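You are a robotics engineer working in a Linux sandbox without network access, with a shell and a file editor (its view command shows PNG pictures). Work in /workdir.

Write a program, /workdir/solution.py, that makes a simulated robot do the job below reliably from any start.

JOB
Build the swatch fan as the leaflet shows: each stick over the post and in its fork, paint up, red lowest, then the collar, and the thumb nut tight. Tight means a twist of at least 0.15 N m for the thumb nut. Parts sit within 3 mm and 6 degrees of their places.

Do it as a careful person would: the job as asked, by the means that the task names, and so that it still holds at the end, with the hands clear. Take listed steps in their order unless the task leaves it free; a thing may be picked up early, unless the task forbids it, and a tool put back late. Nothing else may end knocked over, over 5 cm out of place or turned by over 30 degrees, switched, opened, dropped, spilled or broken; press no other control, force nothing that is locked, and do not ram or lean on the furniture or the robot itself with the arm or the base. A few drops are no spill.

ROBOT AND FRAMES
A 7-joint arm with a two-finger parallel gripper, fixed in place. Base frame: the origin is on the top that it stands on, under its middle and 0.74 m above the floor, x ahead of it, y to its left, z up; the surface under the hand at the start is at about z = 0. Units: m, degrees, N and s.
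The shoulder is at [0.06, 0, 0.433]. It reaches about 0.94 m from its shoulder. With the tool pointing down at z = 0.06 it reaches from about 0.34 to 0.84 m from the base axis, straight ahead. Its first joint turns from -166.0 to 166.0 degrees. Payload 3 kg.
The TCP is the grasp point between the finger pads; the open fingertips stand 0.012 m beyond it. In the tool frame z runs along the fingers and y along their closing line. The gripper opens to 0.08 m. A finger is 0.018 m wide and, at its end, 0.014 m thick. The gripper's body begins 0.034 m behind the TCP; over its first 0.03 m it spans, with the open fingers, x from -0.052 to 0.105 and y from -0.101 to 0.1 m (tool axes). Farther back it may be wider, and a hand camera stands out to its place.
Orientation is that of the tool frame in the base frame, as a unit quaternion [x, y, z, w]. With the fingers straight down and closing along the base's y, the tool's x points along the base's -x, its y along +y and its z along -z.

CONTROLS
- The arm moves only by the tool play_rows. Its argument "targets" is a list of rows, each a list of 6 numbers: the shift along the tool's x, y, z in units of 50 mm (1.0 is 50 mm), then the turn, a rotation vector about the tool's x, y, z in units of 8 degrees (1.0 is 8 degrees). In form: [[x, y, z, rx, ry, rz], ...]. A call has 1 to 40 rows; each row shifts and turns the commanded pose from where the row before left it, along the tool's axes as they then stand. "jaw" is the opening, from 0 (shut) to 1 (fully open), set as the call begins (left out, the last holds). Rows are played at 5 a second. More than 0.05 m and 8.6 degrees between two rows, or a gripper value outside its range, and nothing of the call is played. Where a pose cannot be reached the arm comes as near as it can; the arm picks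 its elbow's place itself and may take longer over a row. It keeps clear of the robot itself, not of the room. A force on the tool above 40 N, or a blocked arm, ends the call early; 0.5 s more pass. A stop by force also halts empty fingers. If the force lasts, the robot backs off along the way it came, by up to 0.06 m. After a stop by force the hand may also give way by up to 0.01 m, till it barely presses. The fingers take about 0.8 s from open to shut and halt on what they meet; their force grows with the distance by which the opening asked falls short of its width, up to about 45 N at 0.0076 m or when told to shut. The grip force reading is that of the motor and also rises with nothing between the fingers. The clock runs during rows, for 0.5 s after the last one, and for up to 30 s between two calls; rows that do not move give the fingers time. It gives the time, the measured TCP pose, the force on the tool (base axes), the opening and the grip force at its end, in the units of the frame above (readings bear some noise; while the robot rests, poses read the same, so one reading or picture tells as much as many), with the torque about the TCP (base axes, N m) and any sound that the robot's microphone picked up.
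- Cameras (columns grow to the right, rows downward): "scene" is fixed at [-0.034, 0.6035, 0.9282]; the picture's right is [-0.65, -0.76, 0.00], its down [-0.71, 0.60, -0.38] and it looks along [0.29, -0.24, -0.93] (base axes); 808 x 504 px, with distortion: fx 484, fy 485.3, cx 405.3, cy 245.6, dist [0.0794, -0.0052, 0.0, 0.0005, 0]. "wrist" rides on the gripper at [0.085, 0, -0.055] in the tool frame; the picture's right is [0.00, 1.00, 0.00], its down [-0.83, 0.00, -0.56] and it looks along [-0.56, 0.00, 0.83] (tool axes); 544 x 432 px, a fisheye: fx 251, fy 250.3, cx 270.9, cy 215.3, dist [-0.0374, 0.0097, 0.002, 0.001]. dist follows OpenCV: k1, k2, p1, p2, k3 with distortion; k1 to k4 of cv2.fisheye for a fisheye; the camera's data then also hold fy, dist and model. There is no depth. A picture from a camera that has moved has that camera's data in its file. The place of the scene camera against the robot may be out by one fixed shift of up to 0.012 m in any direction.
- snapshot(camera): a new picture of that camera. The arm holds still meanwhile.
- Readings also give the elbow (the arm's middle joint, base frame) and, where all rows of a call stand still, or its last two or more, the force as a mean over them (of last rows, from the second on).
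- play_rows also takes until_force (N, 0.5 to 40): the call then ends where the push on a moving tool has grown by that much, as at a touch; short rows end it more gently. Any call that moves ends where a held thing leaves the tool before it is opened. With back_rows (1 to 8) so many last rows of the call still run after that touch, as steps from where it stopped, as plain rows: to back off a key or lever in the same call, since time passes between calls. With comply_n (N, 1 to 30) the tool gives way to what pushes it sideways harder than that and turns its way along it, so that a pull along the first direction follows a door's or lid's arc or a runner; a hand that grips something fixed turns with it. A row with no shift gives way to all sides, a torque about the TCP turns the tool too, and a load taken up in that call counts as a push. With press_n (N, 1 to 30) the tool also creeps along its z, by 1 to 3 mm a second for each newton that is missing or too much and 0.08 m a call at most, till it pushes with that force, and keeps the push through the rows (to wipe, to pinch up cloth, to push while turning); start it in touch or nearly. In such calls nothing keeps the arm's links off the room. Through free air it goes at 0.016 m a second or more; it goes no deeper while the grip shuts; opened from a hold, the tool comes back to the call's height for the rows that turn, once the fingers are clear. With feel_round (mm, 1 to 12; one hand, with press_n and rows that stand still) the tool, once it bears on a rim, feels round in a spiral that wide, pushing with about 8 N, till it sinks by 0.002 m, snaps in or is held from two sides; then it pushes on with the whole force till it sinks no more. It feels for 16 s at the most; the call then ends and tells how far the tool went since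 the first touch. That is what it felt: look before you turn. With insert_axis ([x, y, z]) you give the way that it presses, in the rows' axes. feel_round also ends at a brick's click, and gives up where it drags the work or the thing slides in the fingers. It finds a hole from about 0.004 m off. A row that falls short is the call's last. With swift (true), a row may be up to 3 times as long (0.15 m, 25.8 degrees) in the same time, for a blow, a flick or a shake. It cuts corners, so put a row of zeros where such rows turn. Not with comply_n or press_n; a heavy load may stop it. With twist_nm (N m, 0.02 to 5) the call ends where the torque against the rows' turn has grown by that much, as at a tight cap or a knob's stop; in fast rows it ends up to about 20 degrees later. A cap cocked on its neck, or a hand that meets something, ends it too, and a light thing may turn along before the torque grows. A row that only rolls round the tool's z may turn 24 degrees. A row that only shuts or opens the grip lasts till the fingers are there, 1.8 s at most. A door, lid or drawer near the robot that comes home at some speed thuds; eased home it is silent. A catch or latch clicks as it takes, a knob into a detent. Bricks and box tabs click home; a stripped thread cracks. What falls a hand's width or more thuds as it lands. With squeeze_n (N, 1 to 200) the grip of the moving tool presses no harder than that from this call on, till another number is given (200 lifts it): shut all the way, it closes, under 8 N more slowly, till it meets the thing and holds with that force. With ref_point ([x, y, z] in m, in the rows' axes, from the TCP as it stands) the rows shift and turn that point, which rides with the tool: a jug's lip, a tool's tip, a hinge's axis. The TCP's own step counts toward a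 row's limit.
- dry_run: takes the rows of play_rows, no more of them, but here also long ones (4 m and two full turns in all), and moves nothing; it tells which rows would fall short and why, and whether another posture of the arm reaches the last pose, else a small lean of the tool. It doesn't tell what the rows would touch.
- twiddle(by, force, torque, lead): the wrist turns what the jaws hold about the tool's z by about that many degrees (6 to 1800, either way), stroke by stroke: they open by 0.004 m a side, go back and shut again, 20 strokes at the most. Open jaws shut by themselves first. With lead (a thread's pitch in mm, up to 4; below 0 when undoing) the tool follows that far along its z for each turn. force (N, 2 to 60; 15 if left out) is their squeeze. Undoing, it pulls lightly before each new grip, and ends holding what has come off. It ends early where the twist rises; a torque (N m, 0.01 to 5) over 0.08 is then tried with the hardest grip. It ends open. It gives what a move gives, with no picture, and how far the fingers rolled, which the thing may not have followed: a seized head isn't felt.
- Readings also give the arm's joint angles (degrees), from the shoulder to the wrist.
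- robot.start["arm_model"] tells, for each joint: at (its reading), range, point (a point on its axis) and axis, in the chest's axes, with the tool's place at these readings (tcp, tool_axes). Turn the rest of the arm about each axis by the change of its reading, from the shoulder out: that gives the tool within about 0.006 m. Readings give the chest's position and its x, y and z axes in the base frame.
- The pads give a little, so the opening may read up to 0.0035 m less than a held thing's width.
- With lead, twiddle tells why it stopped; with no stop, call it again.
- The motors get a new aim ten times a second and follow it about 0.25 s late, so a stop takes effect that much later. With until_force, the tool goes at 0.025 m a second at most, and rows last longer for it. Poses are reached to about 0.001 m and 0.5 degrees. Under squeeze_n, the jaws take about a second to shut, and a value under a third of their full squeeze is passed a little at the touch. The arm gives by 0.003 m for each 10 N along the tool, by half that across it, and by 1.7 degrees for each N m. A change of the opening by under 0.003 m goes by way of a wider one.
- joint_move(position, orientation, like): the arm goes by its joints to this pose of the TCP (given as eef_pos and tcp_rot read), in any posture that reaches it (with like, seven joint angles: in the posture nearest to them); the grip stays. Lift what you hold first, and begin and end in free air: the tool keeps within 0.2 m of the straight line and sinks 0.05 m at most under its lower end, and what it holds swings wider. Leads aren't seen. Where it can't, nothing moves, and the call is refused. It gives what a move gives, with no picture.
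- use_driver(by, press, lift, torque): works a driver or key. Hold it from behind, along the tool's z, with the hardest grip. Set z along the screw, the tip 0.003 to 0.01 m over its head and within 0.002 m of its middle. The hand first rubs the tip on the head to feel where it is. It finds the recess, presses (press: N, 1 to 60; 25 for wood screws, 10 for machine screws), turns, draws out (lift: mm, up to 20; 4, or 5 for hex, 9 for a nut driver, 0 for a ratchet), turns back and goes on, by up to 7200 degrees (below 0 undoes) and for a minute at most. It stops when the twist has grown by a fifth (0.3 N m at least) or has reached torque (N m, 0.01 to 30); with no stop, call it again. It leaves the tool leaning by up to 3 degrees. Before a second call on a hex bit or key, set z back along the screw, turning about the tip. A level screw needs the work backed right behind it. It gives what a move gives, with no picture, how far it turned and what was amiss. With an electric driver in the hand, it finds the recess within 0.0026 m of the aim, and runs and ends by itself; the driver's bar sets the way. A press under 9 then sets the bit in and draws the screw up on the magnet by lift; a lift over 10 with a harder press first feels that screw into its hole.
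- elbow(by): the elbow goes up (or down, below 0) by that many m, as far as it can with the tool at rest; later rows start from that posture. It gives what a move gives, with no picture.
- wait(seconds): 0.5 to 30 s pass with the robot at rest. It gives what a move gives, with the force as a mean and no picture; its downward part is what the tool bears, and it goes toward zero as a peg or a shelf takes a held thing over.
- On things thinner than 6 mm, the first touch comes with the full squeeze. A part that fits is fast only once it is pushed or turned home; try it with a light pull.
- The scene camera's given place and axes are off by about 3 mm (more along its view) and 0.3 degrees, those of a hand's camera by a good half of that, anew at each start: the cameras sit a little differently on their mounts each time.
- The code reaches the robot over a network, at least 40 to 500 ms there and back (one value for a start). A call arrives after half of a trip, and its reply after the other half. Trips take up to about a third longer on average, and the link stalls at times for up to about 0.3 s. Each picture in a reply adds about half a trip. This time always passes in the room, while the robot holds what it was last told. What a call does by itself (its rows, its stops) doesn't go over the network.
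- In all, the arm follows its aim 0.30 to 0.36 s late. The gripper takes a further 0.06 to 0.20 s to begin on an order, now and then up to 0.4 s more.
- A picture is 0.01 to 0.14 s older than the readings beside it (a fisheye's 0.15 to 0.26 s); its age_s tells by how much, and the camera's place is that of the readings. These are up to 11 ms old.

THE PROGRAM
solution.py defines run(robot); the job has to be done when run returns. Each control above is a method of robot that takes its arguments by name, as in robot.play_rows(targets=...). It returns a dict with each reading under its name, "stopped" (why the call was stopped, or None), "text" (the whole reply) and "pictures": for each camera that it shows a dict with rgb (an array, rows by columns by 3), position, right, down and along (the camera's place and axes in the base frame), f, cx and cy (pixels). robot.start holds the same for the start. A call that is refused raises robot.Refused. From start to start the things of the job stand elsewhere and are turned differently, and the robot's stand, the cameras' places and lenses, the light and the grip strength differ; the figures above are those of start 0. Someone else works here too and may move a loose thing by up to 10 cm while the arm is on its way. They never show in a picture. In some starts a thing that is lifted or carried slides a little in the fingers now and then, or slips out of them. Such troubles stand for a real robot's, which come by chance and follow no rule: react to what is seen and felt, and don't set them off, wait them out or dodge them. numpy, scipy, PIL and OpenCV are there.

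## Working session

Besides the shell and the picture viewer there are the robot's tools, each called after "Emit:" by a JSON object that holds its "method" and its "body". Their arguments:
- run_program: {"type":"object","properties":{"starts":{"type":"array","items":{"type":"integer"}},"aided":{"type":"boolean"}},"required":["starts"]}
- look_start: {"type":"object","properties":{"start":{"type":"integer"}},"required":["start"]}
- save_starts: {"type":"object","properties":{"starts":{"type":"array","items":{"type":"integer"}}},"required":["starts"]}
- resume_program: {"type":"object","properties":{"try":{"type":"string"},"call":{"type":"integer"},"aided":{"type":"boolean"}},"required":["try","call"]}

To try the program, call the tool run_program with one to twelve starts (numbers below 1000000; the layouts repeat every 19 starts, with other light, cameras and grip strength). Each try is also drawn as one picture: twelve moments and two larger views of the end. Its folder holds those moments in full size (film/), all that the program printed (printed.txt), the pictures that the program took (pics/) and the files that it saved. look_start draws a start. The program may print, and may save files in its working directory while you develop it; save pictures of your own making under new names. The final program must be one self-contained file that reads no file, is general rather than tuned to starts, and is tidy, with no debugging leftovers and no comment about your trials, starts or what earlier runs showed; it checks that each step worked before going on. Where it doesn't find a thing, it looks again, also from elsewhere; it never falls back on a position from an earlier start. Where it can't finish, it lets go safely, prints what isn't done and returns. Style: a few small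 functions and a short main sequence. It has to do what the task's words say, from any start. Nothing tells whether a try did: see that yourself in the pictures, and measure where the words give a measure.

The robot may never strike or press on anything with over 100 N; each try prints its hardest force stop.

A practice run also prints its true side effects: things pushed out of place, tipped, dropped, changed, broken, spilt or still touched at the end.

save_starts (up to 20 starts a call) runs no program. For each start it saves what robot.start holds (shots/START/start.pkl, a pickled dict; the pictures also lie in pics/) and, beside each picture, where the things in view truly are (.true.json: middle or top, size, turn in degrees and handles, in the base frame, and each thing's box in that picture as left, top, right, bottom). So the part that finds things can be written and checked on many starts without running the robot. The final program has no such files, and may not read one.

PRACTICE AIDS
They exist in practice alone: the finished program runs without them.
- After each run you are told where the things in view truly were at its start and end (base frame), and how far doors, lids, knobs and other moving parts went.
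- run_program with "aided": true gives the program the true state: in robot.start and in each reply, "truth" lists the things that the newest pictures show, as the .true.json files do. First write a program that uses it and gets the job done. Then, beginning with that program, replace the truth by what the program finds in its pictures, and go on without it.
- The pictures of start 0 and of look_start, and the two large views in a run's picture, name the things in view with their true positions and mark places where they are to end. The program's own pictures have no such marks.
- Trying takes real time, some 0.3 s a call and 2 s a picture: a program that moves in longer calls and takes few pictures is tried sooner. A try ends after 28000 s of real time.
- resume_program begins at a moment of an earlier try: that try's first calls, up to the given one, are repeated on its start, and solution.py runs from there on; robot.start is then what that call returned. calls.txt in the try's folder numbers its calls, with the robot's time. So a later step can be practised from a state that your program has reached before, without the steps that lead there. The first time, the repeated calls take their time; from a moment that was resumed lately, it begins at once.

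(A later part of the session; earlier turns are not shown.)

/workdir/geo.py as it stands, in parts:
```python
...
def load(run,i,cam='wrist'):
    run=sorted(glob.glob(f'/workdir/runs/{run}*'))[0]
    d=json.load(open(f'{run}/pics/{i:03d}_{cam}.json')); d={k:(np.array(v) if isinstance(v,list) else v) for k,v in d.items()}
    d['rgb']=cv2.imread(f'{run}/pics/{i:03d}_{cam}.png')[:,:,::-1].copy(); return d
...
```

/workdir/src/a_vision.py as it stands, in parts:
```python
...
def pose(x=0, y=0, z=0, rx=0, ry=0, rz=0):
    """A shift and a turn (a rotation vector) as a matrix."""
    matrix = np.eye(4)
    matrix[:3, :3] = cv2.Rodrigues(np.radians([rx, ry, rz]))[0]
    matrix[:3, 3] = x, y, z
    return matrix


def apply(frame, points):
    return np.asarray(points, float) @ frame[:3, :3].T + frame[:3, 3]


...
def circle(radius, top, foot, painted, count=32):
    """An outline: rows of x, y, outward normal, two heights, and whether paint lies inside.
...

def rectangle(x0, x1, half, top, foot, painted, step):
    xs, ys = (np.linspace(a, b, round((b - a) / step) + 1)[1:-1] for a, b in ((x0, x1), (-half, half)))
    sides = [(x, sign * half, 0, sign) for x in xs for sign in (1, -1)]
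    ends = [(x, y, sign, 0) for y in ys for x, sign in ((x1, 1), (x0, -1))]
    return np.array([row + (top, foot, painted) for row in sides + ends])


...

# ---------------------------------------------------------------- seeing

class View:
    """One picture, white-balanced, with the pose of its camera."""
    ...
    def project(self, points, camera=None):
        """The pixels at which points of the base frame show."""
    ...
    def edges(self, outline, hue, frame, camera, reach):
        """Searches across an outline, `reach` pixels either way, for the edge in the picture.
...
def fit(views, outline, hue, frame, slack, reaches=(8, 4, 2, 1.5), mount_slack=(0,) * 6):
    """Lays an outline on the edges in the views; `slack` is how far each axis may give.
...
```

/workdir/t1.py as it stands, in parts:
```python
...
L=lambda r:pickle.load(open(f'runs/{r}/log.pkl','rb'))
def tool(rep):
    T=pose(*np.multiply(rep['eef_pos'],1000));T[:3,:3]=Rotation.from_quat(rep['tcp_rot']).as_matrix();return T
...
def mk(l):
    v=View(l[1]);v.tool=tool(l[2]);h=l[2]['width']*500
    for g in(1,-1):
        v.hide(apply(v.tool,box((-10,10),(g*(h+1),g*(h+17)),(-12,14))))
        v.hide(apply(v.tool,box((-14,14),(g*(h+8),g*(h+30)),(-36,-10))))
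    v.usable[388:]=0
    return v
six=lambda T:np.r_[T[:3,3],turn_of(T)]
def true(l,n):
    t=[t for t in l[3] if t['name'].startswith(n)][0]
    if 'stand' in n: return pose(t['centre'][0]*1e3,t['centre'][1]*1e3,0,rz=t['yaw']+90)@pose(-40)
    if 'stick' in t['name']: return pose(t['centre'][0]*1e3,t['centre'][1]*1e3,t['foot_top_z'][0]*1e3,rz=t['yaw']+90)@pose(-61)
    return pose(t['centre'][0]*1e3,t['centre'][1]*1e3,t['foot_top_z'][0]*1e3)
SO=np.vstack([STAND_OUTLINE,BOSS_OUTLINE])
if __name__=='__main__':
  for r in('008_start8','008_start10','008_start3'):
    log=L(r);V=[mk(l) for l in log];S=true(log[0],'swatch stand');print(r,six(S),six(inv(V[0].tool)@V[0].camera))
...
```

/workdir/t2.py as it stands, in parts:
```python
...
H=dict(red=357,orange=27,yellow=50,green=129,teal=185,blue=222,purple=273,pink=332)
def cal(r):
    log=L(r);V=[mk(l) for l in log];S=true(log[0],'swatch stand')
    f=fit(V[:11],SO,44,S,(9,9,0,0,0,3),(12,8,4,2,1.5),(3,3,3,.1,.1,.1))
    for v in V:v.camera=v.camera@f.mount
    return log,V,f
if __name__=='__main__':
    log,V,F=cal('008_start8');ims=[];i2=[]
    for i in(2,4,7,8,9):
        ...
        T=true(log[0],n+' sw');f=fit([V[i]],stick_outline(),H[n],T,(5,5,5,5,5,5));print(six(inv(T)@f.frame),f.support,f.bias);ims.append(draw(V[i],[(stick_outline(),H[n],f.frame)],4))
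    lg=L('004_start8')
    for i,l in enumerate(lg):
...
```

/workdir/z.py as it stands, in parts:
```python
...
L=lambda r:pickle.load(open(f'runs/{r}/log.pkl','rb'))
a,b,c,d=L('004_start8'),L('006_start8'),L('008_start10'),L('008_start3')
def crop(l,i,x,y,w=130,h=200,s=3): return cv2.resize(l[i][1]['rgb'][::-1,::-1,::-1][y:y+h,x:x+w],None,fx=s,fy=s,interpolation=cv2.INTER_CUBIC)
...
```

View /workdir/v/a.png

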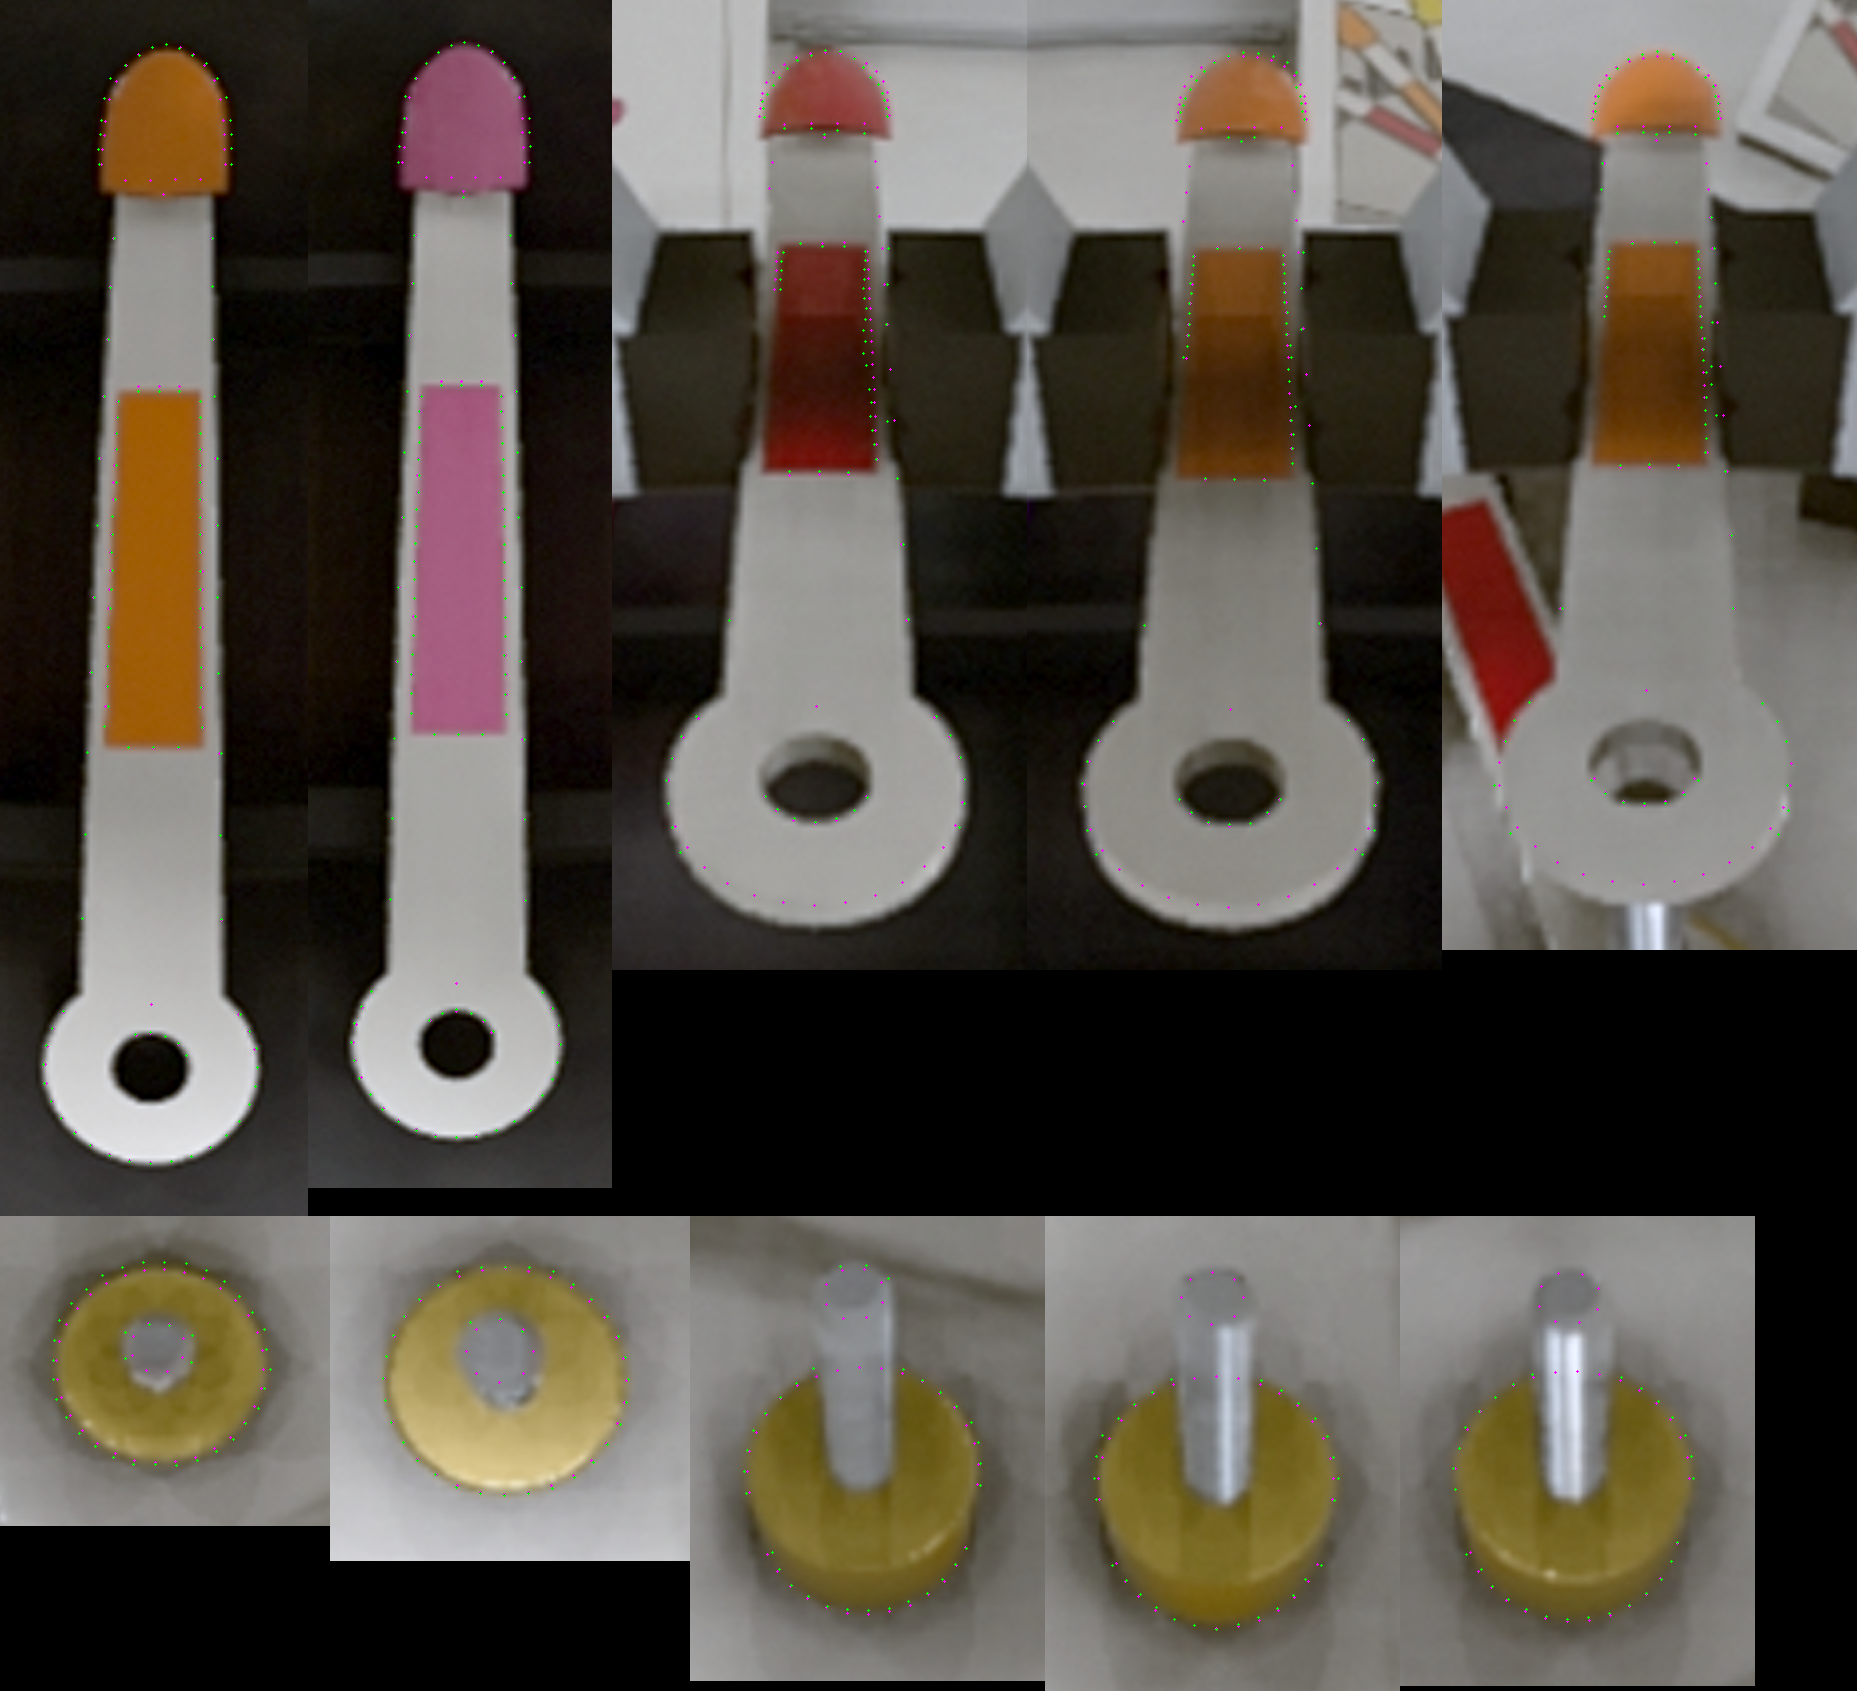

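```bash
cd /workdir && cat > t3.py <<'E'
from t2 import *
from scipy.optimize import least_squares
names='l0 l1 lw t0 tw t1 tz tzs tz0 rr hr sw top foot'.split()
p0=np.array([30,70,4.5,100,8,131,3,3,2.4,9,3.3,6,2.4,0])
def outline(p):
    l0,l1,lw,t0,tw,t1,tz,tzs,tz0,rr,hr,sw,top,foot=p
    ring=circle(rr,top,foot,False);ring=ring[ring[:,2]<.6]
    shaft=np.array([(x,g*sw,0,g,top,foot,0) for x in np.arange(12,98,6) for g in(1,-1)])
    hole=circle(-hr,top,foot,False,16)
    lab=np.array([(x,g*lw,0,g,top,top,1) for x in np.arange(34,68,4) for g in(1,-1)]+[(x,y,g,0,top,top,1) for y in np.arange(-3,3.1,1) for x,g in((l0,-1),(l1,1))])
    root=np.array([(x,g*tw,0,g,tzs,tzs,1) for x in(104,107,110,113) for g in(1,-1)]+[(t0,y,-1,0,tz0,tz0,1) for y in np.arange(-4.5,4.6,1.5)])
    tm=116;nail=circle(tw,tz,tz,True,24);nail=nail[nail[:,2]>.1]*[(t1-tm)/tw,1,tw/(t1-tm),1,1,1,1]+[tm,0,0,0,0,0,0]
    return np.vstack([ring,shaft,hole,lab,root,nail]),np.concatenate([[k]*len(a) for k,a in enumerate([ring,shaft,hole,lab,root,nail])])
cases=[]
for r in('008_start8','008_start10','008_start3'):
    log,V,F=cal(r)
    if r=='008_start8':M=F.mount
    for i,ns in((20,'orange blue purple'),(22,'pink red yellow')):
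        for n in ns.split():cases.append((V[i],H[n],true(log[0],n+' sw'),(5,5,.3,0,0,5)))
for r,ids in(('004_start8',(6,7,12,13,18,19)),('005_start8',(6,7,13,14,19,20,25,26,31)),('006_start8',(0,1))):
    lg=L(r)
    for i in ids:
        l=lg[i];n=l[0].split()[1];v=mk(l);v.camera=v.camera@M;T=true(l,n+' sw')
        cases.append((v,H[n],T,(5,5,.3,0,0,5) if 'pre' in l[0] else (5,5,3,1,2,5)))
p=p0.copy()
for it in range(4):
    o,grp=outline(p);A=np.eye(len(p))*1.;b=A@(p-p0);R=[[] for _ in range(6)];sup=[]
    for v,h,T,sl in cases:
        f=fit([v],o,h,T,sl);sup.append(f.support)
        P,n,e,pt=v.edges(o,h,f.frame,v.camera,2.5 if it<2 else 1.5);ok=np.isfinite(e[:,0]);P,n,e,pt=P[ok],n[ok],e[ok],pt[ok]
        idx=np.array([np.argmin(abs(o[:,:2]-q[:2]).sum(1)) for q in P]);usefoot=abs(P[:,2]-o[idx,4])>1e-6
        def res(x):
            oo=outline(x[:len(p)])[0][idx];Q=np.c_[oo[:,:2],np.where(usefoot,oo[:,5],oo[:,4])];y=x[len(p):]*np.r_[sl,.3,.3]
            return ((v.project(apply(f.frame@pose(*y[:6]),Q))-e)*n).sum(1)+y[6:][pt]
        x=np.r_[p,np.zeros(8)];r=res(x);J=np.array([(res(x+d*1e-3)-r)*1e3 for d in np.eye(len(x))]).T;w=1/(1+((r+f.bias[pt])/.8)**2)
        Hs=J.T@(w[:,None]*J);g=J.T@(w*r);k=len(p);Hs[k:,k:]+=np.eye(8);K=Hs[:k,k:]@inv(Hs[k:,k:]);A+=Hs[:k,:k]-K@Hs[k:,:k];b+=g[:k]-K@g[k:]
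        for j,q in zip(grp[idx],r+f.bias[pt]):R[j].append(q)
    p=p-np.linalg.solve(A,b);print(' '.join(f'{a}={c:.2f}' for a,c in zip(names,p)),np.mean(sup).round(2),[round(float(np.std(q)),2) for q in R])
E
python3 t3.py
```

```text
l0=30.56 l1=70.43 lw=4.35 t0=101.08 tw=8.07 t1=131.44 tz=3.16 tzs=2.99 tz0=2.90 rr=9.13 hr=3.33 sw=6.09 top=2.11 foot=0.34 0.78 [0.48, 0.44, 0.74, 0.48, 1.41, 1.16]
l0=30.66 l1=70.55 lw=4.33 t0=101.03 tw=8.23 t1=131.57 tz=3.39 tzs=2.89 tz0=3.25 rr=9.16 hr=3.35 sw=6.10 top=2.12 foot=0.50 0.86 [0.35, 0.4, 0.61, 0.34, 0.91, 1.16]
l0=30.67 l1=70.62 lw=4.34 t0=101.04 tw=8.32 t1=131.66 tz=3.42 tzs=2.89 tz0=3.36 rr=9.16 hr=3.35 sw=6.10 top=2.15 foot=0.57 0.87 [0.32, 0.36, 0.42, 0.25, 0.7, 0.93]
l0=30.68 l1=70.64 lw=4.34 t0=101.04 tw=8.43 t1=131.73 tz=3.46 tzs=2.84 tz0=3.43 rr=9.17 hr=3.35 sw=6.10 top=2.19 foot=0.63 0.87 [0.32, 0.36, 0.43, 0.26, 0.67, 0.92]
```

```bash
cd /workdir && python3 - <<'E'
import re
s=open('src/a_vision.py').read()
a=s.index('def rectangle');b=s.index('# ---------------------------------------------------------------- seeing')
s=s[:a]+'''def sides(xs, half, top, foot, painted):
    return [(x, sign * half, 0, sign, top, foot, painted) for x in xs for sign in (1, -1)]


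def end(x, sign, ys, top, foot, painted):
    return [(x, y, sign, 0, top, foot, painted) for y in ys]


def stick_outline():
    white, label, nail = (2.2, 0.6, False), (2.2, 2.2, True), (3.3, 3.3, True)
    ring = circle(9.15, *white)
    return np.vstack([
        ring[ring[:, 2] < 0.6], circle(-3.35, *white, count=16), sides(range(12, 98, 6), 6.1, *white),
        sides(range(34, 68, 4), 4.35, *label), end(30.6, -1, range(-3, 4), *label), end(70.6, 1, range(-3, 4), *label),
        sides(range(104, 116, 3), 8.3, *nail), end(101, -1, range(-3, 4), *nail), end(131.5, 1, (-1, 0, 1), *nail)])


STAND_OUTLINE = np.vstack([sides(range(-20, 101, 4), 105, 24, np.nan, False),
                           end(-25, -1, range(-100, 101, 4), 24, np.nan, False),
                           end(105, 1, range(-100, 101, 4), 24, np.nan, False)])
BOSS_OUTLINE = circle(11, 36, 24, True)


'''+s[b:]
open('src/a_vision.py','w').write(s)
E
cat > t4.py <<'E'
from t2 import *
log,V,F=cal('008_start8');o=stick_outline()
for r in('004_start8','005_start8','006_start8'):
    lg=L(r)
    for i,l in enumerate(lg[:{'004':24,'005':31,'006':6}[r[:3]]]):
        w=l[0].split()
        if len(w)<2: continue
        n=w[1];v=mk(l);v.camera=v.camera@F.mount;T=true(l,n+' sw')
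        f=fit([v],o,H[n],T,(5,5,3,1,2,5));s=fit([v],SO,44,F.frame,(3,3,.5,0,0,2));k=list(H).index(n)
        if w[0]=='held':G=inv(v.camera)@f.frame;print(n,'held',six(inv(v.tool@pose(ry=180))@f.frame),round(f.support,2))
        if w[0] in('over','ins','down'):print('   ',w[0],'via held',six(inv(s.frame@pose(rz=70-20*k))@v.camera@G),'direct',six(inv(v.camera@G)@f.frame),round(f.support,2),round(s.support,2),six(inv(F.frame)@s.frame)[[0,1,5]])
        if w[0]=='left':print('    left',six(inv(s.frame@pose(z=36+2.4*k,rz=70-20*k))@f.frame),round(f.support,2))
E
python3 t4.py
```

```text
red held [-40.57   0.81  -9.39   0.32  -0.09  -0.07] 0.86
    over via held [-0.72 -1.11 71.57  0.44 -0.25  0.23] direct [-0.49  0.06  0.71 -0.35  0.44 -0.17] 0.79 0.84 [-0.07  0.1  -0.03]
    ins via held [-0.07 -0.19 59.77  0.46 -0.27  0.21] direct [-0.72  0.14  0.85 -0.27  0.4  -0.21] 0.72 0.73 [-0.05  0.2  -0.01]
    down via held [-0.27  0.03 36.12  0.45 -0.23  0.18] direct [ 0.08  0.01 -0.31 -0.45 -0.09 -0.13] 0.64 0.65 [0.13 0.47 0.03]
    left [-0.07  0.09  0.17  0.    0.16  0.04] 0.89
orange held [-40.37   0.72 -10.07   0.19  -0.01  -0.25] 0.81
    over via held [-1.76 -0.25 72.25  0.24  0.15  0.16] direct [ 0.01  0.02 -0.06 -0.16  1.28 -0.08] 0.79 0.71 [ 0.21  0.22 -0.22]
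    ins via held [-0.88 -0.23 61.22  0.22  0.13  0.17] direct [ 0.18 -0.05 -0.41 -0.23  1.08 -0.01] 0.69 0.68 [ 0.19  0.14 -0.21]
    down via held [ 0.15 -0.14 41.    0.22  0.13  0.08] direct [ 1.05 -0.03 -1.76 -0.23  0.45  0.03] 0.66 0.53 [ 0.3   0.3  -0.15]
    left [ 0.17 -0.17  0.94  0.02  0.42  0.03] 0.77
yellow held [-41.38   1.19  -8.72   0.14  -0.01  -0.22] 0.84
    over via held [-0.38 -1.32 72.    0.12 -0.04 -0.07] direct [-0.12  0.01  0.18 -0.08  0.09 -0.04] 0.75 0.61 [ 0.37  0.25 -0.16]
    ins via held [-0.28 -0.21 60.24  0.14 -0.02 -0.05] direct [-0.48 -0.09  0.66 -0.2   0.31  0.06] 0.72 0.55 [ 0.1   0.22 -0.19]
    down via held [ 0.14 -0.47 44.64  0.16 -0.03 -0.2 ] direct [-0.21  0.01  0.18 -0.14  0.05 -0.02] 0.71 0.53 [ 0.51  0.34 -0.08]
    left [-0.68 -0.14  2.21 -0.01  1.17  0.08] 0.8
green held [-40.35   0.6   -9.72   0.07  -0.57   0.13] 0.55
    over via held [ 0.48 -0.44 71.63 -0.07 -0.29  0.5 ] direct [-0.45  0.06  0.78 -0.02  0.27 -0.31] 0.61 0.62 [ 0.35  0.14 -0.05]
    ins via held [ 0.92 -0.47 66.92 -0.08 -0.3   0.53] direct [-0.22  0.04  0.46 -0.05 -0.03 -0.31] 0.58 0.6 [ 0.44  0.17 -0.11]
    down via held [ 0.61  0.24 46.25 -0.02 -0.36  0.49] direct [-0.51  0.01  0.74 -0.01 -0.4  -0.06] 0.42 0.6 [ 0.42  0.01 -0.06]
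    left [ 0.48  0.28 -0.11 -0.02 -0.14  0.09] 0.75
teal held [-40.51   1.    -8.41   0.16  -0.01  -0.17] 0.83
    over via held [ 0.92  0.44 71.94  0.07  0.12  0.07] direct [-0.11 -0.01  0.13 -0.05  0.16 -0.14] 0.78 0.6 [ 0.44 -0.1  -0.08]
    ins via held [ 1.1  -0.02 61.07  0.1   0.14  0.09] direct [-0.34 -0.08  0.3  -0.24  0.13 -0.07] 0.69 0.57 [ 0.33 -0.   -0.12]
    down via held [ 0.62  0.6  49.54  0.1   0.11 -0.03] direct [-0.16 -0.03  0.06  0.01  0.   -0.08] 0.82 0.59 [0.42 0.01 0.03]
    left [ 0.21 -0.08  0.42  0.05  0.27  0.04] 0.82
blue held [-40.39   1.29  -8.45  -0.28  -0.23  -0.35] 0.88
    over via held [-0.53  0.26 72.11 -0.39 -0.1  -0.2 ] direct [ 0.67 -0.13 -0.47  0.33  1.89  0.36] 0.75 0.59 [ 0.47 -0.02  0.06]
    ins via held [ 0.12  0.21 61.04 -0.4  -0.09 -0.27] direct [ 0.51 -0.13 -0.36  0.33  1.91  0.25] 0.67 0.56 [ 0.41 -0.15  0.13]
    down via held [ 0.14  0.51 51.95 -0.4  -0.07 -0.19] direct [ 0.19 -0.11  0.06  0.32  2.07  0.23] 0.74 0.54 [ 0.53 -0.2   0.02]
    left [-0.16  0.42  0.54  0.04  0.18 -0.23] 0.87
purple held [-41.02   1.06 -10.23   0.13  -0.2   -0.03] 0.83
    over via held [ 0.4  -0.47 71.76  0.01  0.01  0.2 ] direct [-0.02  0.02 -0.06 -0.04 -0.02 -0.1 ] 0.84 0.55 [0.48 0.02 0.11]
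    ins via held [ 0.51  0.55 60.69  0.04  0.    0.18] direct [-0.45  0.    0.41  0.03  0.2  -0.16] 0.77 0.58 [ 0.46 -0.42  0.14]
    down via held [-0.32  0.5  52.58  0.11  0.05  0.21] direct [-0.09  0.06  0.1  -0.07  0.1  -0.22] 0.8 0.59 [ 0.31 -0.17  0.04]
    left [-0.29 -0.66  0.6  -0.01  0.38  0.3 ] 0.83
pink held [-41.06   0.63  -7.85  -0.13   0.13  -0.15] 0.88
    over via held [ 1.96  0.26 71.57 -0.14  0.12  0.31] direct [-0.49  0.07  1.08  0.11  0.68 -0.05] 0.86 0.61 [ 0.1  -0.28 -0.08]
    ins via held [ 0.83  0.89 61.06 -0.15  0.13  0.38] direct [-0.63  0.09  1.18  0.06  0.74 -0.05] 0.85 0.61 [ 0.4  -0.34 -0.12]
    down via held [ 0.97  0.62 57.33 -0.16  0.1   0.3 ] direct [-0.82  0.09  1.48  0.08  0.96 -0.07] 0.83 0.62 [ 0.25 -0.38 -0.11]
    left [ 0.45 -0.16  0.51 -0.05  0.3   0.12] 0.87
```

```bash
cd /workdir && ls runs/005_start8 runs/005_start8/film | head -30; python3 - <<'E'
import pickle,cv2,numpy as np,sys
sys.path.insert(0,'src')
from t1 import *
ims=[]
for s in (1,3,5,7,12,13,17,18):
    d=pickle.load(open(f'shots/{s}/start.pkl','rb'));v=View(d['pictures']['scene']);T=tool(d);print(s,d['chest position'],end=' ')
    k=3;im=cv2.resize(d['pictures']['scene']['rgb'][:,:,::-1],None,fx=k,fy=k,interpolation=cv2.INTER_CUBIC)
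    for z in(-34,-64):
        P=v.project(apply(T,[(-52,-101,z),(105,-101,z),(105,100,z),(-52,100,z)]));cv2.polylines(im,[np.int32((P+.5)*k)],True,(0,0,255) if z==-34 else (255,0,0),1)
    P=v.project(apply(T,[(-32,-101,-34),(32,-101,-34),(32,100,-34),(-32,100,-34)]));cv2.polylines(im,[np.int32((P+.5)*k)],True,(0,255,0),1)
    c=(v.project(apply(T,(20,0,-45)))*k).astype(int)+300;im=np.pad(im,((300,300),(300,300),(0,0)));ims.append(im[c[1]-240:c[1]+240,c[0]-240:c[0]+240])
cv2.imwrite('v/a.png',np.vstack([np.hstack(ims[:4]),np.hstack(ims[4:])]))
print(d['arm_model'])
E
```

```text
runs/005_start8:
calls.txt
film
film.png
log.pkl
pics
printed.txt
solution.py

runs/005_start8/film:
00_0s.png
01_20s.png
02_40s.png
03_59s.png
04_77s.png
05_97s.png
06_115s.png
07_147s.png
08_176s.png
09_209s.png
10_266s.png
11_310s.png
1 [0.0, 0.0, 0.433] 3 [-0.0, 0.0, 0.4328] 5 [0.0001, -0.0001, 0.4332] 7 [-0.0, -0.0003, 0.4329] 12 [0.0, 0.0, 0.433] 13 [0.0, -0.0, 0.4329] 17 [-0.0, 0.0001, 0.4329] 18 [0.0, -0.0, 0.4331] {'at': [76.07, 2.38, 0.21, 139.18, -0.02, 38.45, 76.27], 'range': [[-164.0, 164.0], [-99.0, 99.0], [-164.0, 164.0], [6.0, 174.0], [-164.0, 164.0], [-33.0, 179.0], [-209.0, 119.0]], 'point': [[0.06, 0.0, 0.0], [0.06, 0.0, 0.0], [0.0632, 0.0127, 0.3158], [0.0827, 0.0928, 0.3123], [0.1546, 0.3875, 0.0629], [0.1546, 0.3875, 0.0629], [0.1755, 0.473, -0.0441]], 'axis': [[0.0, 0.0, 1.0], [-0.9706, 0.2408, 0.0], [0.01, 0.0403, 0.9991], [-0.9715, 0.2372, 0.0002], [0.1474, 0.6041, -0.7832], [-0.9715, 0.2369, 0.0], [0.0, -0.0001, -1.0]], 'slides': [False, False, False, False, False, False, False], 'tcp': [0.1755, 0.473, -0.1441], 'tool_axes': [[-1.0, -0.0004, 0.0], [-0.0004, 1.0, -0.0001], [0.0, -0.0001, -1.0]]}
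```

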